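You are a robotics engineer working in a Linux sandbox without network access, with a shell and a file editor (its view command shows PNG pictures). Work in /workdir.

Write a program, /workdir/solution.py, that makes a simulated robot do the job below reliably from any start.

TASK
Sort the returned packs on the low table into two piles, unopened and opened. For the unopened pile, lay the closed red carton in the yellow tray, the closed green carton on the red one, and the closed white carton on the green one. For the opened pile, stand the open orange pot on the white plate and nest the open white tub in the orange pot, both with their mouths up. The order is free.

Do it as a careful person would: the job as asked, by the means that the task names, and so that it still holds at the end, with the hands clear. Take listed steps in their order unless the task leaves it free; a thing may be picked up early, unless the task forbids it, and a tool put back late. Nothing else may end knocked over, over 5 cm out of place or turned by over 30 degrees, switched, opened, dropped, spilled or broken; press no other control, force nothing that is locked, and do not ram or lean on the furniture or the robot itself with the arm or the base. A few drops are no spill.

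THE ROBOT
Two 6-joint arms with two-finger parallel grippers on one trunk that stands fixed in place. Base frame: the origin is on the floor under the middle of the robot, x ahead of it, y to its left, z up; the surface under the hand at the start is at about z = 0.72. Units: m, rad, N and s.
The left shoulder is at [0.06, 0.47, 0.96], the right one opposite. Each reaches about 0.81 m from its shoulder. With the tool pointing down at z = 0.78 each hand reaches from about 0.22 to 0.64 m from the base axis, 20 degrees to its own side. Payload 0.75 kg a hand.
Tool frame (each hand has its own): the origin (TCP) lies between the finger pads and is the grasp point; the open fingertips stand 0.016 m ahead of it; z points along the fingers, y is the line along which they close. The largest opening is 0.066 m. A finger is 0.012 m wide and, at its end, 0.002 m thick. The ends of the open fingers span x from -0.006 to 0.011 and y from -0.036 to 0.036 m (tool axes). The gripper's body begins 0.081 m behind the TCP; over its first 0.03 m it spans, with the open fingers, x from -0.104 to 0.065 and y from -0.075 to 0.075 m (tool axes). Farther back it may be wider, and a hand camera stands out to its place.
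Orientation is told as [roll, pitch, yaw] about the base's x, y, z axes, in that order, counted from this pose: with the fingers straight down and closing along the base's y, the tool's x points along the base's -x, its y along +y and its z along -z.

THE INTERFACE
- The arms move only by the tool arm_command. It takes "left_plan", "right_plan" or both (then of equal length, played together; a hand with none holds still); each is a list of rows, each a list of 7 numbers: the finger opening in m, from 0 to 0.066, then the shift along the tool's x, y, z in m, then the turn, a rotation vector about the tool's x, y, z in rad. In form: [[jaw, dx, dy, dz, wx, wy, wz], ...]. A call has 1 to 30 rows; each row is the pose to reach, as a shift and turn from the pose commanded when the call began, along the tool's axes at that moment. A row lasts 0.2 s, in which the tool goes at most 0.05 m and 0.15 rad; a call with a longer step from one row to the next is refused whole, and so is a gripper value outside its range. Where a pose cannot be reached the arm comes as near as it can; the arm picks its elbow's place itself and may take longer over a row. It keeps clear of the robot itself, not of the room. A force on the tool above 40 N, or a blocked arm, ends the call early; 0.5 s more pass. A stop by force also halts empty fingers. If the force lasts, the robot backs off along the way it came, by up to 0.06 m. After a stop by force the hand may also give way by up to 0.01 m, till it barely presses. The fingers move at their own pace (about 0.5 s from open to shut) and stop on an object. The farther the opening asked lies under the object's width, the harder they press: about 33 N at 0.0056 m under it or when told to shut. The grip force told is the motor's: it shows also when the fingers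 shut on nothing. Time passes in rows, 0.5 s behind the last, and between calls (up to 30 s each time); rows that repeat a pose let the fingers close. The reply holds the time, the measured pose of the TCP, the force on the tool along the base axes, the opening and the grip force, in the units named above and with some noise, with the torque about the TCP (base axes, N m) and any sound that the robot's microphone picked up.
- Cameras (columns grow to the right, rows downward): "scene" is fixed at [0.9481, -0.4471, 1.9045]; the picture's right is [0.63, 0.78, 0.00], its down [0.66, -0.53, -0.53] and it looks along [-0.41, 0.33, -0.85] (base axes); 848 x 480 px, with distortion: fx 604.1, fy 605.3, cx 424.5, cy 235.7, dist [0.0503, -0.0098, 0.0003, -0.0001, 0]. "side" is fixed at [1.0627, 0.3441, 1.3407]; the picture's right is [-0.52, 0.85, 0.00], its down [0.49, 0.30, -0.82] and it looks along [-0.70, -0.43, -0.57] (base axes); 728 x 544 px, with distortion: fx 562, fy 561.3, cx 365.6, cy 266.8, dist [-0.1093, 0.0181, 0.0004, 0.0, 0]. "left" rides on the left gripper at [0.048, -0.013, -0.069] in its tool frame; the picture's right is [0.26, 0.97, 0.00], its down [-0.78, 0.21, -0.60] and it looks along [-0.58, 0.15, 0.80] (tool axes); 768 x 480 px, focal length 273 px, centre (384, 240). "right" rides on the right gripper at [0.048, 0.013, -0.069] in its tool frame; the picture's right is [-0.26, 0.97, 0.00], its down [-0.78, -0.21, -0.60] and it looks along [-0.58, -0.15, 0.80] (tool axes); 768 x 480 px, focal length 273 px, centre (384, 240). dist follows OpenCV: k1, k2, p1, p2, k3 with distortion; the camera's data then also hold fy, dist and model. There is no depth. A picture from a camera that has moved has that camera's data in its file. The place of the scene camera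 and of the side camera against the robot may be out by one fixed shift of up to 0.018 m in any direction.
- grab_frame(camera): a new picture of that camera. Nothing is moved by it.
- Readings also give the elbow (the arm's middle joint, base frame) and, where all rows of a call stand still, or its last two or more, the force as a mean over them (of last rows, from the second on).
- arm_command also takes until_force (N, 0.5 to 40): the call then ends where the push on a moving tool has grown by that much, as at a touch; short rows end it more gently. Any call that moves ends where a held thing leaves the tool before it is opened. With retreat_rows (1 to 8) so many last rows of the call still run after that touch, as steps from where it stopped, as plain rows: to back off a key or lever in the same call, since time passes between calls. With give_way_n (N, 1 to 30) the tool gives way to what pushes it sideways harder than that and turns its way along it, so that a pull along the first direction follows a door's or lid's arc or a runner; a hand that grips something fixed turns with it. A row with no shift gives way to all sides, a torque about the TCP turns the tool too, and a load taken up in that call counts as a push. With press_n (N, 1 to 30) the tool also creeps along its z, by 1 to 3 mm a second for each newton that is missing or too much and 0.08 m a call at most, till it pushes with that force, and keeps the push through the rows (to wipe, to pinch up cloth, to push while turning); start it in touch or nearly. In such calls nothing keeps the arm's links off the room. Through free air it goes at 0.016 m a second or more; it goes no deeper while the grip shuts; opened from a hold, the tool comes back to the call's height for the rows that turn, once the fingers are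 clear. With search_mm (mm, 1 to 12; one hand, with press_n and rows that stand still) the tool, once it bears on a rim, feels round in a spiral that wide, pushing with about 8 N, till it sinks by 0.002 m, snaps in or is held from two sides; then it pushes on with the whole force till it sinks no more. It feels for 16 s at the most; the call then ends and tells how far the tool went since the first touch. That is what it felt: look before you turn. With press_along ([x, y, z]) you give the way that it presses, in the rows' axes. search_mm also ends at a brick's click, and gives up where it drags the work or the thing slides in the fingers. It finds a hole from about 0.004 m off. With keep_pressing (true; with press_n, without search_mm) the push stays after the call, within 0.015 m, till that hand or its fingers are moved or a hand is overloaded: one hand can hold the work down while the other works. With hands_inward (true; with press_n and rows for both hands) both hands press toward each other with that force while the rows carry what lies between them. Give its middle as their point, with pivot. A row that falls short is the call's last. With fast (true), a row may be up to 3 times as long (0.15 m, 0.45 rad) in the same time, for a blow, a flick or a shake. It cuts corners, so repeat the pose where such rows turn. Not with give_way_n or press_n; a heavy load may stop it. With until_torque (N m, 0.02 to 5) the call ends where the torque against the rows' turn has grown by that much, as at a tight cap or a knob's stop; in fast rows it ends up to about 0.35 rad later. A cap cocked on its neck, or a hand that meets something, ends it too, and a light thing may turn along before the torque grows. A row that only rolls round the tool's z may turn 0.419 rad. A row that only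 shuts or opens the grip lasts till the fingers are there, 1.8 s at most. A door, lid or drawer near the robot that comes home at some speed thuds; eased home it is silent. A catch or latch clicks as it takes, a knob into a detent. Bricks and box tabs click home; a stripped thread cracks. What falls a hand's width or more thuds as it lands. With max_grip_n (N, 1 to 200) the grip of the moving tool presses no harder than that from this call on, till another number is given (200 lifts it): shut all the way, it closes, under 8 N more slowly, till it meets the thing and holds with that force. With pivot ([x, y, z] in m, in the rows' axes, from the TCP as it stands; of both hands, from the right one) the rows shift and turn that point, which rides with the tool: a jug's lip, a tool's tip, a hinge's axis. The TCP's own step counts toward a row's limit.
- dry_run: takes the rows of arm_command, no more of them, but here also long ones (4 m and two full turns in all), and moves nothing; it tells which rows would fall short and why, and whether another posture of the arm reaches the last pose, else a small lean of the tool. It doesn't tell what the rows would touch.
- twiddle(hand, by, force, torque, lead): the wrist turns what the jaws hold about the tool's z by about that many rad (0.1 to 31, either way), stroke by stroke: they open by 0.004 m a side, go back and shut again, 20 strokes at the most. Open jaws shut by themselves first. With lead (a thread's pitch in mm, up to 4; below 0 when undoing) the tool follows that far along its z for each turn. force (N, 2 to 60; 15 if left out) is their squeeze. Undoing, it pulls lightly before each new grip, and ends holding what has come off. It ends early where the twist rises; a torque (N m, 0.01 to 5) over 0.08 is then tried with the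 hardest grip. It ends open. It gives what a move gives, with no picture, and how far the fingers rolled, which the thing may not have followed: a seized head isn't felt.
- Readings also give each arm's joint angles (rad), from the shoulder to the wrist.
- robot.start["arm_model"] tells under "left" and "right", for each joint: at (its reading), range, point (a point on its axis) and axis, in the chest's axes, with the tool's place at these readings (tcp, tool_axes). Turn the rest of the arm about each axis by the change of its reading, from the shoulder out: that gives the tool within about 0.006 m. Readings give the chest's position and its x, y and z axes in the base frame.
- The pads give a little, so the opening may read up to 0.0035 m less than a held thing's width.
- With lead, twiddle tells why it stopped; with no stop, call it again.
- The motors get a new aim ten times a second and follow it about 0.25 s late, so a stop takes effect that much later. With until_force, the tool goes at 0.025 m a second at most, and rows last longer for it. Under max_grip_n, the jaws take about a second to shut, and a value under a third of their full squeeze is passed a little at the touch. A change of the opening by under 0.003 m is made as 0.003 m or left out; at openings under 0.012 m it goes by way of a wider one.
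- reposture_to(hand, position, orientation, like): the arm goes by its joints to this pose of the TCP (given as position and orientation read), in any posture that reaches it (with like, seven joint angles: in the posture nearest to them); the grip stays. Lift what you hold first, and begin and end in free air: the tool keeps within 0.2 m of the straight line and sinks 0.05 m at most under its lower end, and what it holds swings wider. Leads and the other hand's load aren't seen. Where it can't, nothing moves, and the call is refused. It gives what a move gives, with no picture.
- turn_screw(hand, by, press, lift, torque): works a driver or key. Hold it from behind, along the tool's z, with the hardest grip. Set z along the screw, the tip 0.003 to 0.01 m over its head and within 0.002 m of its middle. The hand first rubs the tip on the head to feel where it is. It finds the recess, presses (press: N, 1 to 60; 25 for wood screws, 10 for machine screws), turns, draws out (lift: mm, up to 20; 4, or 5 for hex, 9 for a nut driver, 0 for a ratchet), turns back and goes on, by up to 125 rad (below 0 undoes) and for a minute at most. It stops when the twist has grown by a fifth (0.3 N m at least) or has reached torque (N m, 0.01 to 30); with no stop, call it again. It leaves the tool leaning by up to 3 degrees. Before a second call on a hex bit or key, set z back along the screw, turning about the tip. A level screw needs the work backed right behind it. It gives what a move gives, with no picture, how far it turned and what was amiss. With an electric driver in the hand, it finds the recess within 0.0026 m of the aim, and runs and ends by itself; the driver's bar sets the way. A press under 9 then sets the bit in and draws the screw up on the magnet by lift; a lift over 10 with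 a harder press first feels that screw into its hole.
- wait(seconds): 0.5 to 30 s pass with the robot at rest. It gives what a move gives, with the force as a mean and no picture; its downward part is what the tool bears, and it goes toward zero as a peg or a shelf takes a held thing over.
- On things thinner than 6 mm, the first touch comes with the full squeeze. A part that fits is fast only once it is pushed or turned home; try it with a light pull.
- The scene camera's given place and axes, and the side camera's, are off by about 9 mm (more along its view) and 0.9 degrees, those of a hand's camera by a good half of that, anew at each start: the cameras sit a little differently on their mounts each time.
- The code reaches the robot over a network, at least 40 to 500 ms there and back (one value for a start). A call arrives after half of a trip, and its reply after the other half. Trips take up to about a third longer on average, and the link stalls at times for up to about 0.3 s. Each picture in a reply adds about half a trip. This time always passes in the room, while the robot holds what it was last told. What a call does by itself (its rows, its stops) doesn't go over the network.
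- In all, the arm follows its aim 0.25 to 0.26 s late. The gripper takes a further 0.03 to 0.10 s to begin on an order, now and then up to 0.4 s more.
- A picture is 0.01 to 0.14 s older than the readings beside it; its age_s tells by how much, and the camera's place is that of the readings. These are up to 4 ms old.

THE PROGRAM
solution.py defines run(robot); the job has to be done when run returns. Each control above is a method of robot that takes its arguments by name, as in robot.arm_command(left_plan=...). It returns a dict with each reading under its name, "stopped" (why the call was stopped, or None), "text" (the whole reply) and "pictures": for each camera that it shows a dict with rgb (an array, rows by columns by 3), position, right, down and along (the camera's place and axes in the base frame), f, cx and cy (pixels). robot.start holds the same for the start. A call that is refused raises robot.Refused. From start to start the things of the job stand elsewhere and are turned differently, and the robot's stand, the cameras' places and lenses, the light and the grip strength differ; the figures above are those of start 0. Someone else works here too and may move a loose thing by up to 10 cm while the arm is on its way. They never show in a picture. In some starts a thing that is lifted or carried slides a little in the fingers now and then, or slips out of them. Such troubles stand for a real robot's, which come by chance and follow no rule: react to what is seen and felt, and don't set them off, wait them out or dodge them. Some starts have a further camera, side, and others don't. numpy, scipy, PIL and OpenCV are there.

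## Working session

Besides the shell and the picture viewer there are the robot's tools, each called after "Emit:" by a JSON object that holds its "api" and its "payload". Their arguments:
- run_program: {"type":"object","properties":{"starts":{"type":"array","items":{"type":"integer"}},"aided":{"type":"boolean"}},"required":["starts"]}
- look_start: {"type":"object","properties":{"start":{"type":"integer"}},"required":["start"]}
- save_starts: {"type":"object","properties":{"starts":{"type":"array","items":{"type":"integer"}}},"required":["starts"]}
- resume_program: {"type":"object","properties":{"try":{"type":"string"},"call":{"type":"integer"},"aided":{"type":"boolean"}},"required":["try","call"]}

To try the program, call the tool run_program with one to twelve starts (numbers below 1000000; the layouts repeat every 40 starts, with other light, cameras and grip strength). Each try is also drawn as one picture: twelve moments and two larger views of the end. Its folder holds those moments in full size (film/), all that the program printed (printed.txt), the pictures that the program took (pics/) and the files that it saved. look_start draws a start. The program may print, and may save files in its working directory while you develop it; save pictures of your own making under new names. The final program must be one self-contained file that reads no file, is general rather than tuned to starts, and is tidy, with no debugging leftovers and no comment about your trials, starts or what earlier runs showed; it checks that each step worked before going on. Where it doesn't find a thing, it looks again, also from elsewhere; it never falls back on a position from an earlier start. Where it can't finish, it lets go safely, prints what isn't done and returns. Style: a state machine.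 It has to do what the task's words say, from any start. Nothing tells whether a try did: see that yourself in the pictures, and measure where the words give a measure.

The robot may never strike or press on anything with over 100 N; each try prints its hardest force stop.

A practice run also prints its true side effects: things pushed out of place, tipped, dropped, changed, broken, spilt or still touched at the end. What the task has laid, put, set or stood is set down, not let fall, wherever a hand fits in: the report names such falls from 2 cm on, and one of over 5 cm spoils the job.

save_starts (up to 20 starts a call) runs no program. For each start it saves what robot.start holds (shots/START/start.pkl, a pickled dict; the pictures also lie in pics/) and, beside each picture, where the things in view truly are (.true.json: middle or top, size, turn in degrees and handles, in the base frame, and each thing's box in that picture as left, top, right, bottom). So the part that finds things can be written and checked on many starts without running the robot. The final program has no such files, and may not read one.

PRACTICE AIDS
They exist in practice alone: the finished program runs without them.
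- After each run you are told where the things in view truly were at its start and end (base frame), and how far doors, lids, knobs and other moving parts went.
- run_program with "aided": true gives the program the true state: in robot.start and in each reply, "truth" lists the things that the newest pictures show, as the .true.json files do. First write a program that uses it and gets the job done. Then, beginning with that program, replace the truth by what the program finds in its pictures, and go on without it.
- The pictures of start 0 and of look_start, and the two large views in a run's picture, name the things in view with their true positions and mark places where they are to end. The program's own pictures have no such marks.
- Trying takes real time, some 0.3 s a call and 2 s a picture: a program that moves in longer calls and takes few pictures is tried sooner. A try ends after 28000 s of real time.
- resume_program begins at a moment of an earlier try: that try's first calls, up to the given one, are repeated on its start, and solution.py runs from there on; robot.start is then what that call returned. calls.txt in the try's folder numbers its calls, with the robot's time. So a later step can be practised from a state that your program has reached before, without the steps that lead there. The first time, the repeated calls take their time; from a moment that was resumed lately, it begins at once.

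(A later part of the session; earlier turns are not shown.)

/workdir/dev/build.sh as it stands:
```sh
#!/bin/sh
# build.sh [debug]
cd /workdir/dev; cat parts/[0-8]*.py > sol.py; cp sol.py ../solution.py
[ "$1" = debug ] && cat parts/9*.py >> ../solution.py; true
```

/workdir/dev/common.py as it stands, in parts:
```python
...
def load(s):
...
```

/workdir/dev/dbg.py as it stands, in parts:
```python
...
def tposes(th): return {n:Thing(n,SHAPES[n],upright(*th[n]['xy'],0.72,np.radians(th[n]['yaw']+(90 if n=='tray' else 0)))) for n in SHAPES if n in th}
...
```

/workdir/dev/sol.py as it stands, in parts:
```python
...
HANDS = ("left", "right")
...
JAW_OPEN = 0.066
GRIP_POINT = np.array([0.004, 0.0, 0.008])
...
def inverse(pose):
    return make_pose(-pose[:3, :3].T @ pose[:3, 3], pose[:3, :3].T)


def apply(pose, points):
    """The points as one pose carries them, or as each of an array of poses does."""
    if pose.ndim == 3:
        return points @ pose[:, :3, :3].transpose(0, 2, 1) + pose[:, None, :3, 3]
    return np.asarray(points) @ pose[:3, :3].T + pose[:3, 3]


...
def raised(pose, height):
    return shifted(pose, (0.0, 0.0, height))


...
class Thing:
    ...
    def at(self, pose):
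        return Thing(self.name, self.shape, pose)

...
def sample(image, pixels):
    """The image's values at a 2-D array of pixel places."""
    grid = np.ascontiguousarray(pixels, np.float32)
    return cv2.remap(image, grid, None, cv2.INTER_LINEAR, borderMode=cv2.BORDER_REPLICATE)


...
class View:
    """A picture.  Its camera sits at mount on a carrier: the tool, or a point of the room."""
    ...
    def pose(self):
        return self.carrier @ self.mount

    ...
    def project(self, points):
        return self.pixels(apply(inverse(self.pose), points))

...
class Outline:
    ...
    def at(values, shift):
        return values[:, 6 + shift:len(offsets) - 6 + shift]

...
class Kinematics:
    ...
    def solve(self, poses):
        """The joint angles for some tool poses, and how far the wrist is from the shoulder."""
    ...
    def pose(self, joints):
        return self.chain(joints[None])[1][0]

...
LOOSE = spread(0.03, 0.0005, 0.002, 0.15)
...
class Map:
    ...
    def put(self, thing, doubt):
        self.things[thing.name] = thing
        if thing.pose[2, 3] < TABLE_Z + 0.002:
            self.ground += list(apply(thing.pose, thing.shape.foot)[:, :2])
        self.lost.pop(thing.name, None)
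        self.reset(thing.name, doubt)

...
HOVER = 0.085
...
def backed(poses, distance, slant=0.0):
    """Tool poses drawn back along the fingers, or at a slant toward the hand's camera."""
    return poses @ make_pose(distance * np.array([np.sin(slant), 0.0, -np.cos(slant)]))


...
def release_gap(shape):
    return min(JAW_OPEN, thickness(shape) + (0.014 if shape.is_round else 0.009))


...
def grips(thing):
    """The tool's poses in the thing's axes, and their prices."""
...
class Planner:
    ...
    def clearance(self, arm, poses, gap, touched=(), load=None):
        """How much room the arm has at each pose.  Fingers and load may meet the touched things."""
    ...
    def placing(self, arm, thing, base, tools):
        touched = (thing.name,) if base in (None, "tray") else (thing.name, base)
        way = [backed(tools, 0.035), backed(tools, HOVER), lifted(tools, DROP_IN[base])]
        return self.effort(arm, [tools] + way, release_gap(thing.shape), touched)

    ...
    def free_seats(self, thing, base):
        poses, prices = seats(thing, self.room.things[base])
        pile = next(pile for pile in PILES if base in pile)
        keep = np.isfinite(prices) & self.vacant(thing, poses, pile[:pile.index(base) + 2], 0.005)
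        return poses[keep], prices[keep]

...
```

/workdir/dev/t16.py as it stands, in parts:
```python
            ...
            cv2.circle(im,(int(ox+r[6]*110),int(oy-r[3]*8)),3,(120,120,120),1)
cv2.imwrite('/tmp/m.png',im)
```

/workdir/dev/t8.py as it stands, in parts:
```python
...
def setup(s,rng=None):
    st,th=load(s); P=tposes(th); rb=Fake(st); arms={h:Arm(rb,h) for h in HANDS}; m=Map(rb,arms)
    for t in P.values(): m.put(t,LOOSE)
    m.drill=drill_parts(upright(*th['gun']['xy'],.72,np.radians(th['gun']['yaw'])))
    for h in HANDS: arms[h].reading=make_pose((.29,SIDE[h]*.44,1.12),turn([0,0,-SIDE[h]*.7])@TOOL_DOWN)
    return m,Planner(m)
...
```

```bash
cd /workdir/dev; cat parts/2_view.py parts/3_search.py
```

```text
# ---------------------------------------------------------------------------------------------
# Pictures
# ---------------------------------------------------------------------------------------------

# Hue in degrees (zero, one, one, zero) and saturation (zero, one) of the coloured things.
COLOURS = {
    "red": ((-22, -12, 7, 13), (0.42, 0.58)),
    "pot": ((4, 11, 27, 33), (0.55, 0.72)),
    "tray": ((27, 33, 56, 64), (0.52, 0.68)),
    "green": ((88, 106, 155, 170), (0.30, 0.46)),
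    "drill": ((-95, -80, -35, -22), (0.18, 0.30)),
}

# Corners of a finger in tool axes, y counted outward from its gripping face.
FINGER_EDGES = np.array([[[8.9, 0.0, 14.6], [-1.3, -0.1, 14.2]],
                         [[8.2, 2.1, 14.6], [15.7, 17.9, -22.0]],
                         [[-1.3, -0.1, 14.2], [-24.8, 6.4, -50.0]]]) / 1000
FINGER_PARTS = [np.r_[FINGER_EDGES.reshape(-1, 3), np.array(
                    [[23, 28, -41], [25, 28, -52], [22, 28, -62], [22, 0, -62], [24, 0, -45], [-25, 0, -62]]) / 1000],
                np.array(list(itertools.product((-25, 21), (-4, 42), (-62, -78)))) / 1000]


def finger_points(points, side, gap):
    return (points + [0, gap / 2, 0]) * [1, side, 1]


def camera_pose(picture):
    axes = np.array([picture["right"], picture["down"], picture["along"]], float).T
    return make_pose(picture["position"], Rotation.from_matrix(axes).as_matrix())


def sample(image, pixels):
    """The image's values at a 2-D array of pixel places."""
    grid = np.ascontiguousarray(pixels, np.float32)
    return cv2.remap(image, grid, None, cv2.INTER_LINEAR, borderMode=cv2.BORDER_REPLICATE)


def behind(balls, points, eye):
    """Which of the points the balls hide from the eye."""
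    rays, centres = points - eye, balls[:, :3] - eye
    along = np.clip(unit(rays) @ centres.T, 0, np.linalg.norm(rays, axis=1, keepdims=True))
    misses = np.linalg.norm(unit(rays)[:, None] * along[..., None] - centres, axis=-1)
    return (misses < balls[:, 3]).any(1)


class View:
    """A picture.  Its camera sits at mount on a carrier: the tool, or a point of the room."""

    def __init__(self, picture, carrier, mount, gap=None):
        self.rgb = np.asarray(picture["rgb"], np.float32)[..., :3]
        self.carrier, self.mount, self.gap = carrier, mount, gap
        self.focal = np.array([picture["f"], picture.get("fy", picture["f"])])
        self.centre = np.array([picture["cx"], picture["cy"]]) - 0.5
        self.radial = np.asarray(picture.get("dist", (0.0, 0.0)))[:2]
        self.size = np.array(self.rgb.shape[1::-1])
        self.layers, self.balls = {}, np.zeros((0, 4))

    @property
    def pose(self):
        return self.carrier @ self.mount

    def pixels(self, local):
        """Where points given in the camera's axes show; those behind it land far outside."""
        flat = local[..., :2] / np.maximum(local[..., 2:], 1e-3)
        square = np.minimum((flat ** 2).sum(-1, keepdims=True), 1.5)
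        flat = flat * (1 + self.radial[0] * square + self.radial[1] * square ** 2)
        return np.clip(flat * self.focal + self.centre, -2e4, 2e4)

    def project(self, points):
        return self.pixels(apply(inverse(self.pose), points))

    def on_level(self, pixels, z):
        """Where the rays of pixels meet the level z."""
        flat = (pixels - self.centre) / self.focal
        square = (flat ** 2).sum(-1, keepdims=True)
        flat = flat / (1 + self.radial[0] * square + self.radial[1] * square ** 2)
        pose = self.pose
        rays = np.c_[flat, np.ones(len(flat))] @ pose[:3, :3].T
        return pose[:3, 3] + rays * (z - pose[2, 3]) / np.minimum(rays[:, 2:], -1e-3)

    def layer(self, key, make):
        if key not in self.layers:
            self.layers[key] = np.asarray(make(), np.float32)
        return self.layers[key]

    def tones(self, blur):
        """Brightness and two colour contrasts, on a scale where shade counts little."""
        def make():
            logs = np.log(cv2.GaussianBlur(self.rgb, (0, 0), blur) + 12)
            return cv2.transform(logs, np.array([[0.3, 0.5, 0.2], [1.5, -1.5, 0], [0.5, 0.5, -1]]))
        return self.layer(("tones", blur), make)

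    def grain(self, blur):
        """The edges' directions (as doubled angles) and strength, smeared over blur pixels."""
        def sharp():
            dx, dy = (cv2.Sobel(self.tones(0.8), cv2.CV_32F, *order) / 8 for order in ((1, 0), (0, 1)))
            xx, yy, xy = (dx * dx).sum(2), (dy * dy).sum(2), (dx * dy).sum(2)
            return np.dstack([xx - yy, 2 * xy]) / (xx + yy + 0.06 ** 2)[..., None]
        return self.layer(("grain", blur), lambda: cv2.GaussianBlur(
            self.layer("grain", sharp), (0, 0), blur) * np.hypot(1, blur / 1.5))

    def likeness(self, name):
        """For each pixel, from 0 to 1, how well it has the thing's colour."""
        hue, saturation, value = cv2.split(self.layer("hsv", lambda: cv2.cvtColor(
            cv2.GaussianBlur(self.rgb, (0, 0), 0.8) / 255, cv2.COLOR_RGB2HSV)))

        def coloured():
            (a, b, c, d), vivid = COLOURS[name]
            signed = np.where(hue > 220, hue - 360, hue)
            return (ramp(signed, a, b) * ramp(signed, d, c) * ramp(saturation, *vivid)
                    * ramp(value, 0.05, 0.12))

        def white():
            usual = np.median(value[::4, ::4][value[::4, ::4] > 0.15])
            return ramp(saturation, 0.40, 0.26) * ramp(value, 0.7 * usual, min(1.6 * usual, 0.95))

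        if name == "finger":
            return self.layer(name, lambda: ramp(value, 0.36, 0.16) * ramp(saturation, 0.7, 0.4))
        return self.layer(name, coloured) if name in COLOURS else self.layer("white", white)

    def clear(self):
        """1 where the picture shows the room, 0 on the hand's own fingers and at the border."""
        def make():
            mask = np.zeros(self.rgb.shape[:2], np.uint8)
            mask[1:-1, 1:-1] = 1
            for side, part in itertools.product((-1, 1), FINGER_PARTS if self.gap is not None else ()):
                local = apply(inverse(self.mount), finger_points(part, side, self.gap))
                cv2.fillConvexPoly(mask, cv2.convexHull(self.pixels(local).astype(np.int32)), 0)
            return cv2.erode(mask, np.ones((7, 7), np.uint8))
        return self.layer("clear", make)

    def shows(self, pixels):
        return sample(self.clear(), pixels) > 0.5


@dataclass
class Outline:
    """The edges of a thing as a view should show them."""
    points: np.ndarray
    pixels: np.ndarray
    normals: np.ndarray
    kinds: np.ndarray
    share: float


def projected_edges(view, points, directions, middle):
    """The pixels of edge points, and the edges' normals in the picture, pointing outward."""
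    pixels = view.project(points)
    normals = unit(view.project(points + 1e-4 * directions) - pixels) @ [[0, 1], [-1, 0]]
    outward = view.project(points + 1e-3 * (points - middle)) - pixels
    return pixels, normals * np.where((normals * outward).sum(1, keepdims=True) < 0, -1, 1)


def outline_of(view, thing, others):
    shape, pose, eye = thing.shape, thing.pose, view.pose[:3, 3]
    points, directions, kinds = shape.edges(apply(inverse(pose), eye))
    points = apply(pose, points)
    pixels, normals = projected_edges(view, points, directions @ pose[:3, :3].T,
                                      apply(pose, [0, 0, 0.8 * shape.height]))
    seen = view.shows(pixels[None])[0] & ~behind(view.balls, points, eye)
    for other in others:
        if other.name != thing.name:
            seen &= ~other.hides(points, eye)
    return Outline(points[seen], pixels[seen], normals[seen], kinds[seen], seen.mean())


def edge_evidence(view, name, outline, reach):
    """Offsets up to reach pixels along each normal, and how much each looks like the edge."""
    step = max(0.5, reach / 10)
    count = int(np.ceil(reach / step))
    offsets = np.arange(-count - 6, count + 7) * step
    places = outline.pixels[:, None] + offsets[:, None] * outline.normals[:, None]
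    tones = sample(view.tones(0.8 if step < 1.2 else 1.6), places)
    likeness = sample(view.likeness(name), places)

    def at(values, shift):
        return values[:, 6 + shift:len(offsets) - 6 + shift]

    change = at(tones, -2) - at(tones, 2)
    contrast = np.linalg.norm(change, axis=-1)
    inner = np.maximum(at(likeness, -3), at(likeness, -6))
    outer = np.minimum(at(likeness, 3), at(likeness, 6))
    if name in COLOURS or name == "finger":
        border = 0.25 * (1 - outer) + 0.75 * np.clip(inner - outer, 0, 1)
        crease = 0.15 + 0.6 * np.maximum(inner, outer)
    else:
        border = crease = np.where(change[..., 0] > 0, 0.55 + 0.45 * inner, 0.3)
    evidence = np.where(outline.kinds[:, None] == CREASE, crease, border)
    evidence = evidence * contrast ** 2 / (contrast ** 2 + 0.12 ** 2)
    visible = view.shows(places)
    return offsets[6:-6], evidence * at(visible, 0), contrast


def find_edges(view, name, outline, reach):
    """For each point, the offset in pixels to the likeliest edge nearby, and its weight."""
    offsets, evidence, contrast = edge_evidence(view, name, outline, reach)
    before, here, after = contrast[:, :-2], contrast[:, 1:-1], contrast[:, 2:]
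    peaks = evidence[:, 1:-1] * ((here >= before) & (here > after))
    choice = peaks * np.sqrt(here) * np.exp(-0.5 * (offsets[1:-1] / (0.7 * reach)) ** 2)
    best = np.arange(len(choice)), choice.argmax(1)
    bend = np.minimum(before[best] - 2 * here[best] + after[best], -1e-6)
    fraction = np.clip(0.5 * (before[best] - after[best]) / bend, -0.5, 0.5)
    return offsets[1:-1][best[1]] + fraction * (offsets[1] - offsets[0]), peaks[best]


def pixel_gradients(view, outline):
    """By how many pixels each edge moves along its normal for each metre that its point moves."""
    pose = view.pose
    local = apply(inverse(pose), outline.points)
    scaled = outline.normals * view.focal / local[:, 2:]
    return np.c_[scaled, -(scaled * local[:, :2]).sum(1) / local[:, 2]] @ pose[:3, :3].T


def twist_rows(gradients, points, origin):
    return np.c_[gradients, np.cross(points - origin, gradients)]


def fit(view, things, priors, doubt, others, reaches):
    """Fit the view's carrier and the things together to the picture's edges.

    priors are the poses known beforehand (the carrier's, then the things'), doubt is their joint
    covariance.  The others only hide things.  Leaves the view at the fitted pose; returns the
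    fitted things and the new doubt.
    """
    states = [view.carrier] + [thing.pose for thing in things]
    normal = stiffness = np.linalg.inv(doubt)
    for reach in reaches:
        placed = [thing.at(state) for thing, state in zip(things, states[1:])]
        blocks = []
        for index, thing in enumerate(placed, 1):
            outline = outline_of(view, thing, placed + list(others))
            if len(outline.points) < 6:
                continue
            offsets, weights = find_edges(view, thing.name, outline, reach)
            gradients = pixel_gradients(view, outline)
            rows = np.zeros((len(offsets), len(stiffness)))
            rows[:, :6] = -twist_rows(gradients, outline.points, view.carrier[:3, 3])
            rows[:, 6 * index:6 * index + 6] = twist_rows(gradients, outline.points, thing.pose[:3, 3])
            noise = np.hypot(reach / 4, 0.0005 * np.linalg.norm(gradients, axis=1))
            blocks.append((rows / noise[:, None], offsets / noise,
                           weights * np.where(outline.kinds == OUTLINE, 0.25, 0.12)))
        if not blocks:
            break
        drift = np.concatenate([difference(*pair) for pair in zip(states, priors)])
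        change, normal = robust_step(*joined(blocks), stiffness, drift)
        states = [nudged(state, twist) for state, twist in zip(states, change.reshape(-1, 6))]
        view.carrier = states[0]
    return [thing.at(state) for thing, state in zip(things, states[1:])], np.linalg.inv(normal)


def robust_step(rows, offsets, weights, stiffness, drift):
    """A least-squares step with a prior, in which stray edges lose their say."""
    change = np.zeros(len(stiffness))
    for scale in (4.0, 2.5, 1.5, 1.2):
        trust = weights / (1 + ((offsets - rows @ change) / scale) ** 2) ** 1.5
        normal = rows.T @ (rows * trust[:, None]) + stiffness
        change = np.linalg.solve(normal, rows.T @ (trust * offsets) - stiffness @ drift)
    return change, normal


def agreement(view, thing, others):
    """A thing's outline, and for each of its points how well the picture bears it out and its say."""
    outline = outline_of(view, thing, others)
    if len(outline.points) < 6:
        return None
    offsets, weights = find_edges(view, thing.name, outline, 3)
    slack = np.hypot(1.2, 0.0007 * np.linalg.norm(pixel_gradients(view, outline), axis=1))
    borne = ramp(weights, 0.03, 0.3) * np.exp(-0.5 * (offsets / slack) ** 2)
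    return outline, borne, np.where(outline.kinds == OUTLINE, 1.0, 0.4)


def support(view, thing, others):
    """How well the picture bears out a thing's edges (0 to 1), and the share of them in view."""
    found = agreement(view, thing, others)
    return (np.average(found[1], weights=found[2]), found[0].share) if found else (0.0, 0.0)


def explained(view, thing, others):
    """How much edge a pose of a thing explains, less what it predicts in vain; no edge counts twice."""
    found = agreement(view, thing, others)
    if not found:
        return 0.0
    outline, borne, say = found
    size = 0.003 * np.linalg.norm(pixel_gradients(view, outline), axis=1).mean()
    crowd = np.exp(-0.5 * ((outline.pixels[:, None] - outline.pixels) ** 2).sum(-1) / size ** 2).sum(1)
    return (say * (borne - 0.35) / crowd).sum()


def calibrate_mount(shots, mount):
    """Find where a hand's camera truly sits from pictures of its fingers at several openings."""
    views = [(View(picture, np.eye(4), mount), gap) for picture, gap in shots]
    stiffness = np.linalg.inv(spread(0.004, 0.004, 0.007, 0.007))

    def descend(found, reaches):
        for reach in reaches:
            blocks = []
            for (view, gap), side in itertools.product(views, (-1, 1)):
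                view.mount = found
                points, directions, kinds = joined(
                    [segment(*finger_points(ends, side, gap), OUTLINE, count)
                     for ends, count in zip(FINGER_EDGES, (8, 20, 20))])
                middle = finger_points(np.array([0.003, 0.004, -0.005]), side, gap)
                outline = Outline(points, *projected_edges(view, points, directions, middle), kinds, 1.0)
                rows = -twist_rows(pixel_gradients(view, outline), points, found[:3, 3])
                blocks.append((rows, *find_edges(view, "finger", outline, reach)))
            rows, offsets, weights = joined(blocks)
            change, _ = robust_step(rows * 4 / reach, offsets * 4 / reach, 0.5 * weights,
                                    stiffness, difference(found, mount))
            found = nudged(found, change)
        return np.mean(weights * (np.abs(offsets) < 1)), found

    shifts = np.r_[np.zeros((1, 3)), 0.006 * np.eye(3), -0.006 * np.eye(3)]
    tries = [descend(shifted(mount, shift), (30, 20, 12, 6, 3, 2)) for shift in shifts]
    return max(tries, key=lambda attempt: attempt[0])[1]


# ---------------------------------------------------------------------------------------------
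# Finding things
# ---------------------------------------------------------------------------------------------

WORKSPACE = np.array([[0.18, -0.62], [0.84, 0.62]])
SURE = 0.56


def grid(low, high, step):
    axes = [np.arange(a, b + 1e-9, step) for a, b in zip(low, high)]
    return np.stack(np.meshgrid(*axes, indexing="ij"), -1).reshape(-1, len(axes))


def core(shape):
    """Points well within a thing's outline, most of them on its top."""
    top = np.r_[shape.top, (shape.top + np.roll(shape.top, 1, 0)) / 2][::1 + shape.is_round]
    return np.r_[top * [0.85, 0.85, 1], top * [0.55, 0.55, 1], top * [0.8, 0.8, 0.5]]


def colour_share(view, thing, others):
    """How much of what shows of the thing has its colour."""
    points = apply(thing.pose, core(thing.shape))
    pixels = view.project(points)[None]
    seen = view.shows(pixels)[0]
    for other in others:
        if other.name != thing.name:
            seen &= ~other.hides(points, view.pose[:3, 3])
    return sample(view.likeness(thing.name), pixels)[0][seen].mean() if seen.any() else 0.0


def sweep(view, name, shape, others, places):
    """Rough scores of the thing's outline at each of some neighbouring places and at each yaw."""
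    middle, eye = places.mean(0), view.pose[:3, 3]
    shifts = (places - middle)[:, None]
    scale = view.focal[0] / np.linalg.norm(middle + [0, 0, shape.height] - eye)
    grain = view.grain(1.5 * 2 ** np.clip(np.round(np.log2(0.002 * scale)), 0, 2))
    turns = 1 if shape.is_round else int(np.pi * shape.radius / 0.009)
    found = []
    for yaw in np.arange(turns) * np.pi / turns:
        pose = upright(*middle, yaw)
        points, directions, kinds = shape.edges(apply(inverse(pose), eye))
        points, directions = apply(pose, points[::2]), directions[::2] @ pose[:3, :3].T
        _, normals = projected_edges(view, points, directions, middle + [0, 0, 0.8 * shape.height])
        pixels = view.project(points + shifts)
        seen = view.shows(pixels)
        for other in others:
            seen &= ~other.hides((points + shifts).reshape(-1, 3), eye).reshape(seen.shape)
        doubled = np.c_[normals[:, 0] ** 2 - normals[:, 1] ** 2, 2 * normals[:, 0] * normals[:, 1]]
        edges = np.minimum((sample(grain, pixels) * doubled).sum(-1), 0.7)
        border = kinds[::2] != CREASE
        step = max(3.0, 0.006 * scale) * normals[border]
        inner, outer = (sample(view.likeness(name), pixels[:, border] + way * step) for way in (-1, 1))
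        scores = (np.where(seen, edges, 0.15).mean(1)
                  + np.where(seen[:, border], inner - outer, 0.1).mean(1) * (0.8 if name in COLOURS else 0.3))
        found.append((scores.max(), upright(*places[scores.argmax()], yaw)))
    return found


def search(view, name, shape, others, z, area=WORKSPACE, lean=0.01):
    """Look for a thing whose foot is at height z.  Returns its support and the thing, or None."""
    places = grid(*area, 0.006)
    places = np.c_[places, np.full(len(places), z)]
    slim = -shape.outside(np.zeros(3))
    for other in others:
        if abs(other.pose[2, 3] - z) < 0.002:
            places = places[other.shape.outside(apply(inverse(other.pose), places)) > slim - 0.02]
    if len(places):
        pixels = view.project(places[:, None] + circle(10) * 0.8 * slim + [0, 0, shape.height])
        tint = (sample(view.likeness(name), pixels) * view.shows(pixels)).mean(1)
        places = places[tint > max(0.12, (0.25 if name == "tub" else 0.5) * tint.max())]
    tiles = np.floor((places[:, :2] - area[0]) / 0.09) @ [1, 100]
    eye, rough = view.pose[:3, 3], []
    for tile in np.unique(tiles):
        here = places[tiles == tile]
        probes = (here[::7, None] + circle(6) * shape.radius).reshape(-1, 3)
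        rough += sweep(view, name, shape, [o for o in others if o.hides(probes, eye).any()], here)
    doubt = block_diag(spread(1e-5, 1e-5, 1e-5, 1e-5), spread(0.01, 0.004, lean, 0.1))
    best = (0.0, 0.0, None)
    for score, pose in sorted(rough, key=lambda entry: -entry[0])[:5]:
        (thing,), _ = fit(view, [Thing(name, shape, pose)], [view.carrier, pose], doubt, others,
                          (10, 6, 4, 3, 2))
        borne, share = support(view, thing, others)
        borne *= ramp(share, 0.15, 0.4) * ramp(colour_share(view, thing, others), 0.02, 0.12)
        if borne + score > best[0]:
            best = (borne + score, borne, thing)
    if best[1] < SURE:
        return None
    pose = best[2].pose
    top = view.on_level(view.project(apply(pose, [[0, 0, shape.height]])), z + shape.height)[0]
    return best[1], Thing(name, shape, upright(*top[:2], z, yaw_of(pose)))


def box_corners(box):
    x_from, x_to, half, z_from, z_to = box
    return np.array(list(itertools.product((x_from, x_to), (-half, half), (z_from, z_to))))


def drill_match(view, pose, corners):
    """The purple that the drill would cover at a pose, and all purple shown or expected."""
    purple = view.layer("purple", lambda: (view.likeness("drill") * view.clear())[::2, ::2])
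    clear = view.layer("half clear", lambda: view.clear()[::2, ::2])
    local = apply(inverse(view.pose) @ pose, corners)
    if local[..., 2].min() < 0.03:
        return 0.0, cv2.sumElems(purple)[0]
    mask, pixels = np.zeros(purple.shape, np.uint8), (view.pixels(local) * 4).astype(np.int32)
    for index in np.argsort(-np.linalg.norm(local.mean(1), axis=1)):
        cv2.fillConvexPoly(mask, cv2.convexHull(pixels[index]), int(index < len(DRILL_PURPLE)), shift=3)
    both, shown = (cv2.mean(layer, mask)[0] * cv2.countNonZero(mask) for layer in (purple, clear))
    return both, cv2.sumElems(purple)[0] + 0.7 * (shown - both)


def find_drill(views, before=None):
    """The pose at which the drill best explains the purple in the views, or None."""
    corners = np.array([box_corners(box) for box in DRILL_PURPLE + DRILL_BLACK])
    middles = corners.mean(1, keepdims=True)
    probes = (middles + 0.6 * (corners - middles))[:len(DRILL_PURPLE)].reshape(-1, 3)
    places = grid(WORKSPACE[0] - 0.05, WORKSPACE[1] + 0.05, 0.015)
    shifts = np.c_[places, np.full(len(places), TABLE_Z)][:, None]

    def misfit(place):
        pose = upright(*place[:2], TABLE_Z, place[2])
        both, either = np.transpose([drill_match(view, pose, corners) for view in views])
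        return 1 - (both / np.sqrt(either + 100)).sum() / (either / np.sqrt(either + 100) + 1).sum()

    def refined(seed):
        simplex = seed + np.r_[np.zeros((1, 3)), np.diag([0.012, 0.012, 0.2])]
        return minimize(misfit, seed, method="Nelder-Mead", options={"initial_simplex": simplex, "maxfev": 70})

    seeds = []
    for yaw in np.arange(12) * np.pi / 6:
        scores = 0.0
        for view in views:
            pixels = view.project(apply(upright(0, 0, 0, yaw), probes) + shifts)
            scores = scores + (sample(view.likeness("drill"), pixels) * view.shows(pixels)).mean(1)
        seeds.append(np.r_[places[scores.argmax()], yaw])
    seeds = sorted(seeds, key=misfit)
    seeds = seeds[:5] if before is None else seeds[:2] + [np.r_[before[:2, 3], yaw_of(before)]]
    results = sorted(map(refined, seeds), key=lambda result: result.fun)
    place = results[0].x
    reversed_place = place + [-0.04 * np.cos(place[2]), -0.04 * np.sin(place[2]), np.pi]
    best = min(refined(place), refined(reversed_place), key=lambda result: result.fun)
    return upright(*best.x[:2], TABLE_Z, best.x[2]) if best.fun < 0.75 else None
```

```bash
cd /workdir/dev; export OMP_NUM_THREADS=1 OPENBLAS_NUM_THREADS=1; ./build.sh; cat > t20.py <<'E'
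# best placements of red in the tray, whatever the take
from t8 import *
for s in eval(sys.argv[1]):
    m,pl=setup(s); th=m.things['red']
    for n in ('green','white','red'): m.things.pop(n)
    for n in ('pot','tub'): m.put(m.things[n].at(raised(m.things['plate'].pose,.006)),LOOSE)
    poses,prices=pl.free_seats(th,'tray'); res=[]
    for arm in m.arms.values():
        for tool,p in zip(*grips(th)):
            tot=prices+pl.placing(arm,th,'tray',poses@tool)+p
            if np.isfinite(tot.min()):
                k=tot.argmin(); T=poses[k]@tool
                res.append((tot.min(),arm.hand[0],round(np.degrees(np.arccos(-tool[2,2]))),round(apply(tool,GRIP_POINT)[0]*1e3),round(arm.kinematics.solve(T[None])[1][0]*1e3),round(pl.clearance(arm,np.array([T,backed(T,.035),backed(T,HOVER)]),release_gap(th.shape),('red',)).min()*1e3),round((poses[k][2,3]-.723)*1e3)))
    print(s,' | '.join('%.1f %s lean%d o%d str%d room%d z%d'%r for r in sorted(res)[:6:2]),flush=True)
E
python t20.py "[5,15,0,3,4,19,28,29,30,32]"
```

```text
5 6.4 r lean35 o-15 str584 room6 z12 | 7.0 r lean45 o-15 str574 room4 z12 | 7.6 r lean40 o0 str583 room3 z12
15 7.9 l lean30 o-31 str563 room2 z12 | 9.0 l lean25 o-31 str587 room2 z12
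0 4.7 l lean35 o0 str568 room2 z0 | 5.2 l lean35 o-15 str567 room8 z12 | 5.8 l lean35 o0 str565 room5 z12
3 5.6 l lean35 o-15 str564 room7 z12 | 5.8 l lean35 o0 str575 room6 z12 | 6.2 l lean40 o-15 str564 room5 z12
4 5.7 l lean35 o-15 str566 room6 z12 | 6.6 l lean35 o15 str573 room5 z12 | 7.2 l lean45 o0 str566 room2 z12
19 5.1 l lean35 o0 str578 room2 z0 | 5.5 l lean40 o0 str571 room7 z12 | 6.1 l lean40 o-15 str565 room5 z12
28 4.9 l lean35 o-15 str567 room10 z12 | 5.2 l lean40 o-15 str572 room9 z12 | 5.6 l lean40 o0 str569 room6 z12
29 4.9 l lean35 o-15 str563 room2 z0 | 5.5 l lean30 o-15 str577 room1 z0 | 5.9 l lean45 o0 str565 room5 z12
30 5.6 l lean35 o-15 str560 room6 z12 | 6.4 l lean40 o-15 str559 room4 z12 | 7.2 l lean25 o15 str576 room3 z12
32 3.6 l lean40 o-15 str572 room8 z0 | 4.0 l lean30 o0 str570 room4 z0 | 4.1 l lean35 o0 str556 room3 z0
```

```bash
cd /workdir/dev
cp -r parts parts_011; grep -n "follow(" parts/*.py | cut -c1-170; python - <<'E'
import glob,re,numpy as np,collections
W=collections.defaultdict(list)
for d in glob.glob('/workdir/runs/01[01]_*')+glob.glob('/workdir/runs/009_*'):
    cur=None
    for l in open(d+'/log.txt'):
        if 'REVIEW (' in l: cur=collections.defaultdict(list); continue
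        if cur is not None and '#' in l:
            for n,b,s in re.findall(r'(\w\w\w)\*? ([\d.]+)/([\d.]+)',l): cur[n].append((float(b),float(s)))
        elif cur is not None and 'jaw' not in l:
            for n,v in cur.items():
                v=np.array(v)
                if v[:,1].sum()>.3: W[n].append((round(float(np.average(v[:,0],weights=v[:,1])),2),d[-11:]))
            cur=None
for n,v in W.items(): print(n,len(v),np.percentile([x[0] for x in v],[5,25,50]).round(2),[x for x in sorted(v) if x[0]<.62][-9:])
E
```

```text
parts/5_arm.py:126:    def follow(self, poses, pace=0.03, jaw=None):
parts/5_arm.py:150:            self.follow([pose], pace)
parts/5_arm.py:157:            self.follow([pose], 0.012)
parts/5_arm.py:176:            self.follow([target], step)
parts/8_job.py:54:            arm.follow([raised(arm.pose, max(0.02, 1.12 - arm.pose[2, 3]))], jaw=0.03)
parts/8_job.py:228:            self.arm.follow([raised(above, np.clip(-off[2], -0.004, 0.008))], 0.012)
parts/8_job.py:249:        arm.follow([self.way_out], 0.012)
parts/8_job.py:269:            arm.follow([way_out], 0.012)
parts/8_job.py:294:        arm.follow([self.planner.way_out(arm, held.name)], 0.012)
tra 273 [0.7  0.74 0.77] [(0.14, '11_start125'), (0.41, '11_start135'), (0.6, '009_start11')]
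pot 268 [0.69 0.73 0.75] []
red 268 [0.61 0.7  0.81] [(0.6, '11_start149'), (0.61, '009_start19'), (0.61, '010_start26'), (0.61, '010_start27'), (0.61, '010_start28'), (0.61, '010_start36'), (0.61, '010_start36'), (0.61, '11_start135'), (0.61, '11_start149')]
gre 268 [0.62 0.77 0.81] [(0.56, '010_start27'), (0.58, '11_start125'), (0.58, '11_start149'), (0.59, '009_start12'), (0.59, '009_start19'), (0.59, '010_start28'), (0.6, '009_start16'), (0.61, '11_start123'), (0.61, '11_start124')]
pla 273 [0.91 0.93 0.95] []
tub 273 [0.72 0.75 0.79] []
whi 272 [0.85 0.88 0.9 ] [(0.2, '11_start122')]
```

```bash
cd /workdir/dev; export OMP_NUM_THREADS=1 OPENBLAS_NUM_THREADS=1; python - <<'E'
import pickle
V=pickle.load(open('views.pkl','rb')); print(type(V), list(V)[:5]); v=V[list(V)[0]]; print(type(v), v if not isinstance(v,dict) else {k:type(x) for k,x in v.items()})
E
grep -l views.pkl *.py; grep -n "views.pkl" t*.py | head -3 | cut -c1-260; cat t18.py | head -14 | cut -c1-220
```

```text
<class 'list'> [(0, 'scene', array([[ 0.62394877,  0.65920643, -0.41968418,  0.94397855],
       [ 0.78141404, -0.52015064,  0.34472512, -0.46472874],
       [ 0.00894602, -0.54303792, -0.83966052,  1.89771971],
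       [ 0.        ,  0.        ,  0.        ,  1.        ]]), array([[1., 0., 0., 0.],
       [0., 1., 0., 0.],
       [0., 0., 1., 0.],
       [0., 0., 0., 1.]]), np.float64(0.8201996647206063), array([-0.00412145, -0.01762874, -0.00678029,  0.01603484,  0.005669  ,
        0.00793351])), (0, 'right', array([[-0.99899531, -0.0383678 , -0.02315762,  0.32482679],
       [-0.03857549,  0.99921877,  0.00858927, -0.1396054 ],
       [ 0.02280997,  0.00947395, -0.99969493,  0.99590283],
       [ 0.        ,  0.        ,  0.        ,  1.        ]]), array([[-0.26688915, -0.77404694, -0.57412674,  0.05089823],
       [ 0.96366456, -0.2075519 , -0.16814528,  0.01129663],
       [ 0.01099125, -0.59814174,  0.80131495, -0.07233859],
       [ 0.        ,  0.        ,  0.        ,  1.        ]]), np.float64(0.8252144649178627), array([-0.00057321,  0.0004946 , -0.00029717,  0.01810985,  0.01916559,
        0.03834518])), (0, 'left', array([[-0.99973498, -0.02152138, -0.00817304,  0.27221072],
       [-0.02189531,  0.99856792,  0.04881302,  0.09682012],
       [ 0.00711081,  0.04897903, -0.99877449,  1.07847556],
       [ 0.        ,  0.        ,  0.        ,  1.        ]]), array([[ 2.54994190e-01, -7.79027343e-01, -5.72795219e-01,
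         4.57435538e-02],
       [ 9.66942468e-01,  2.05146866e-01,  1.51449752e-01,
        -1.38535615e-02],
       [-4.76353668e-04, -5.92478829e-01,  8.05585880e-01,
        -6.48479487e-02],
       [ 0.00000000e+00,  0.00000000e+00,  0.00000000e+00,
         1.00000000e+00]]), np.float64(0.7938251849430429), array([-0.00068928, -0.00147988,  0.00197556,  0.03897715,  0.00249854,
        0.02365842])), (0, 'side', array([[-0.5112375 ,  0.49384734, -0.7033854 ,  1.06589656],
       [ 0.85943102,  0.29739372, -0.4158549 ,  0.33168381],
       [ 0.00381357, -0.81711185, -0.57646654,  1.33962378],
       [ 0.        ,  0.        ,  0.        ,  1.        ]]), array([[1., 0., 0., 0.],
       [0., 1., 0., 0.],
       [0., 0., 1., 0.],
       [0., 0., 0., 1.]]), np.float64(0.8099605786672401), array([ 0.00319656, -0.01241619, -0.00107622,  0.00767822, -0.00537901,
       -0.0111876 ])), (1, 'scene', array([[-0.67862225,  0.52874092, -0.50980867,  0.82372449],
       [ 0.73446275,  0.48281412, -0.47692242,  0.44196847],
       [-0.00602557, -0.69808564, -0.71598892,  1.44697614],
       [ 0.        ,  0.        ,  0.        ,  1.        ]]), array([[1., 0., 0., 0.],
       [0., 1., 0., 0.],
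       [0., 0., 1., 0.],
       [0., 0., 0., 1.]]), np.float64(0.8828401746848369), array([ 0.01372449, -0.00133153, -0.01322386, -0.00200883, -0.00669313,
       -0.0100483 ]))]
t14.py
t2.py
t3.py
t7.py
t14.py:3:V=pickle.load(open('views.pkl','rb')); print(type(V), list(V)[:3] if isinstance(V,dict) else V[:1])
t2.py:24:pickle.dump(views,open('views.pkl','wb'))
t3.py:2:views=pickle.load(open('views.pkl','rb'))
# collect in-hand pictures of runs with the planned grip
from dbg import *
import re
from PIL import Image
def grabs(run):
    calls=[int(l.split()[0]) for l in open(run+'/calls.txt') if 'grab_frame' in l]
    files=sorted((f for f in glob.glob(run+'/pics/*.png') if '/000_' not in f),key=lambda f:int(os.path.basename(f).split('_')[0]))
    return dict(zip(calls,[f[:-4] for f in files]))
def pic(run,call,cam=''):
    f=grabs(run)[call]; assert f.endswith(cam),(f,call,cam); j=json.load(open(f+'.json')); j['rgb']=np.array(Image.open(f+'.png')); return j
if __name__=='__main__':
  out=[]
  for run in sorted(glob.glob('../runs/00[89]_*')):
    M=pickle.load(open(run+'/moves.pkl','rb')); mounts={}Traceback (most recent call last):
  File "<stdin>", line 2, in <module>
TypeError: list indices must be integers or slices, not tuple
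```

```bash
cd /workdir/dev; export OMP_NUM_THREADS=1 OPENBLAS_NUM_THREADS=1; cat > t21.py <<'E'
# rectified faces of the cartons
from t8 import *
V=pickle.load(open('views.pkl','rb'))
def views_of(s):
    st,th=load(s); return {c:View(st['pictures'][c],car,mo,JAW_OPEN if c in HANDS else None) for (k,c,car,mo,*_) in V if k==s},tposes(th)
if __name__=='__main__':
  rows=[]
  for s in (0,1,2,3):
    vs,P=views_of(s)
    for n in ('red','green','white'):
        row=[]
        for c,v in vs.items():
            t=P[n]; L,W,H=t.shape.length,t.shape.width,t.shape.height
            eye=apply(inverse(t.pose),v.pose[:3,3]); sg=np.sign(eye[1])
            u,w=np.meshgrid(np.linspace(.045,-.045,180)*sg,np.linspace(.03,-.03,120)+H/2)
            im=sample(v.rgb,v.project(apply(t.pose,np.stack([u,0*u+sg*W/2,w],-1)))).astype(np.uint8)[:,:,::-1].copy()
            cv2.putText(im,c[:2]+('+' if sg>0 else '-'),(2,12),0,.45,(0,255,255),1); row.append(im)
        rows.append(np.hstack(row+[row[0]*0]*(4-len(row))))
  cv2.imwrite('/tmp/m.png',np.hstack([np.vstack(rows[:6]),np.vstack(rows[6:])]))
E
python t21.py
```

```text
(no output)
```

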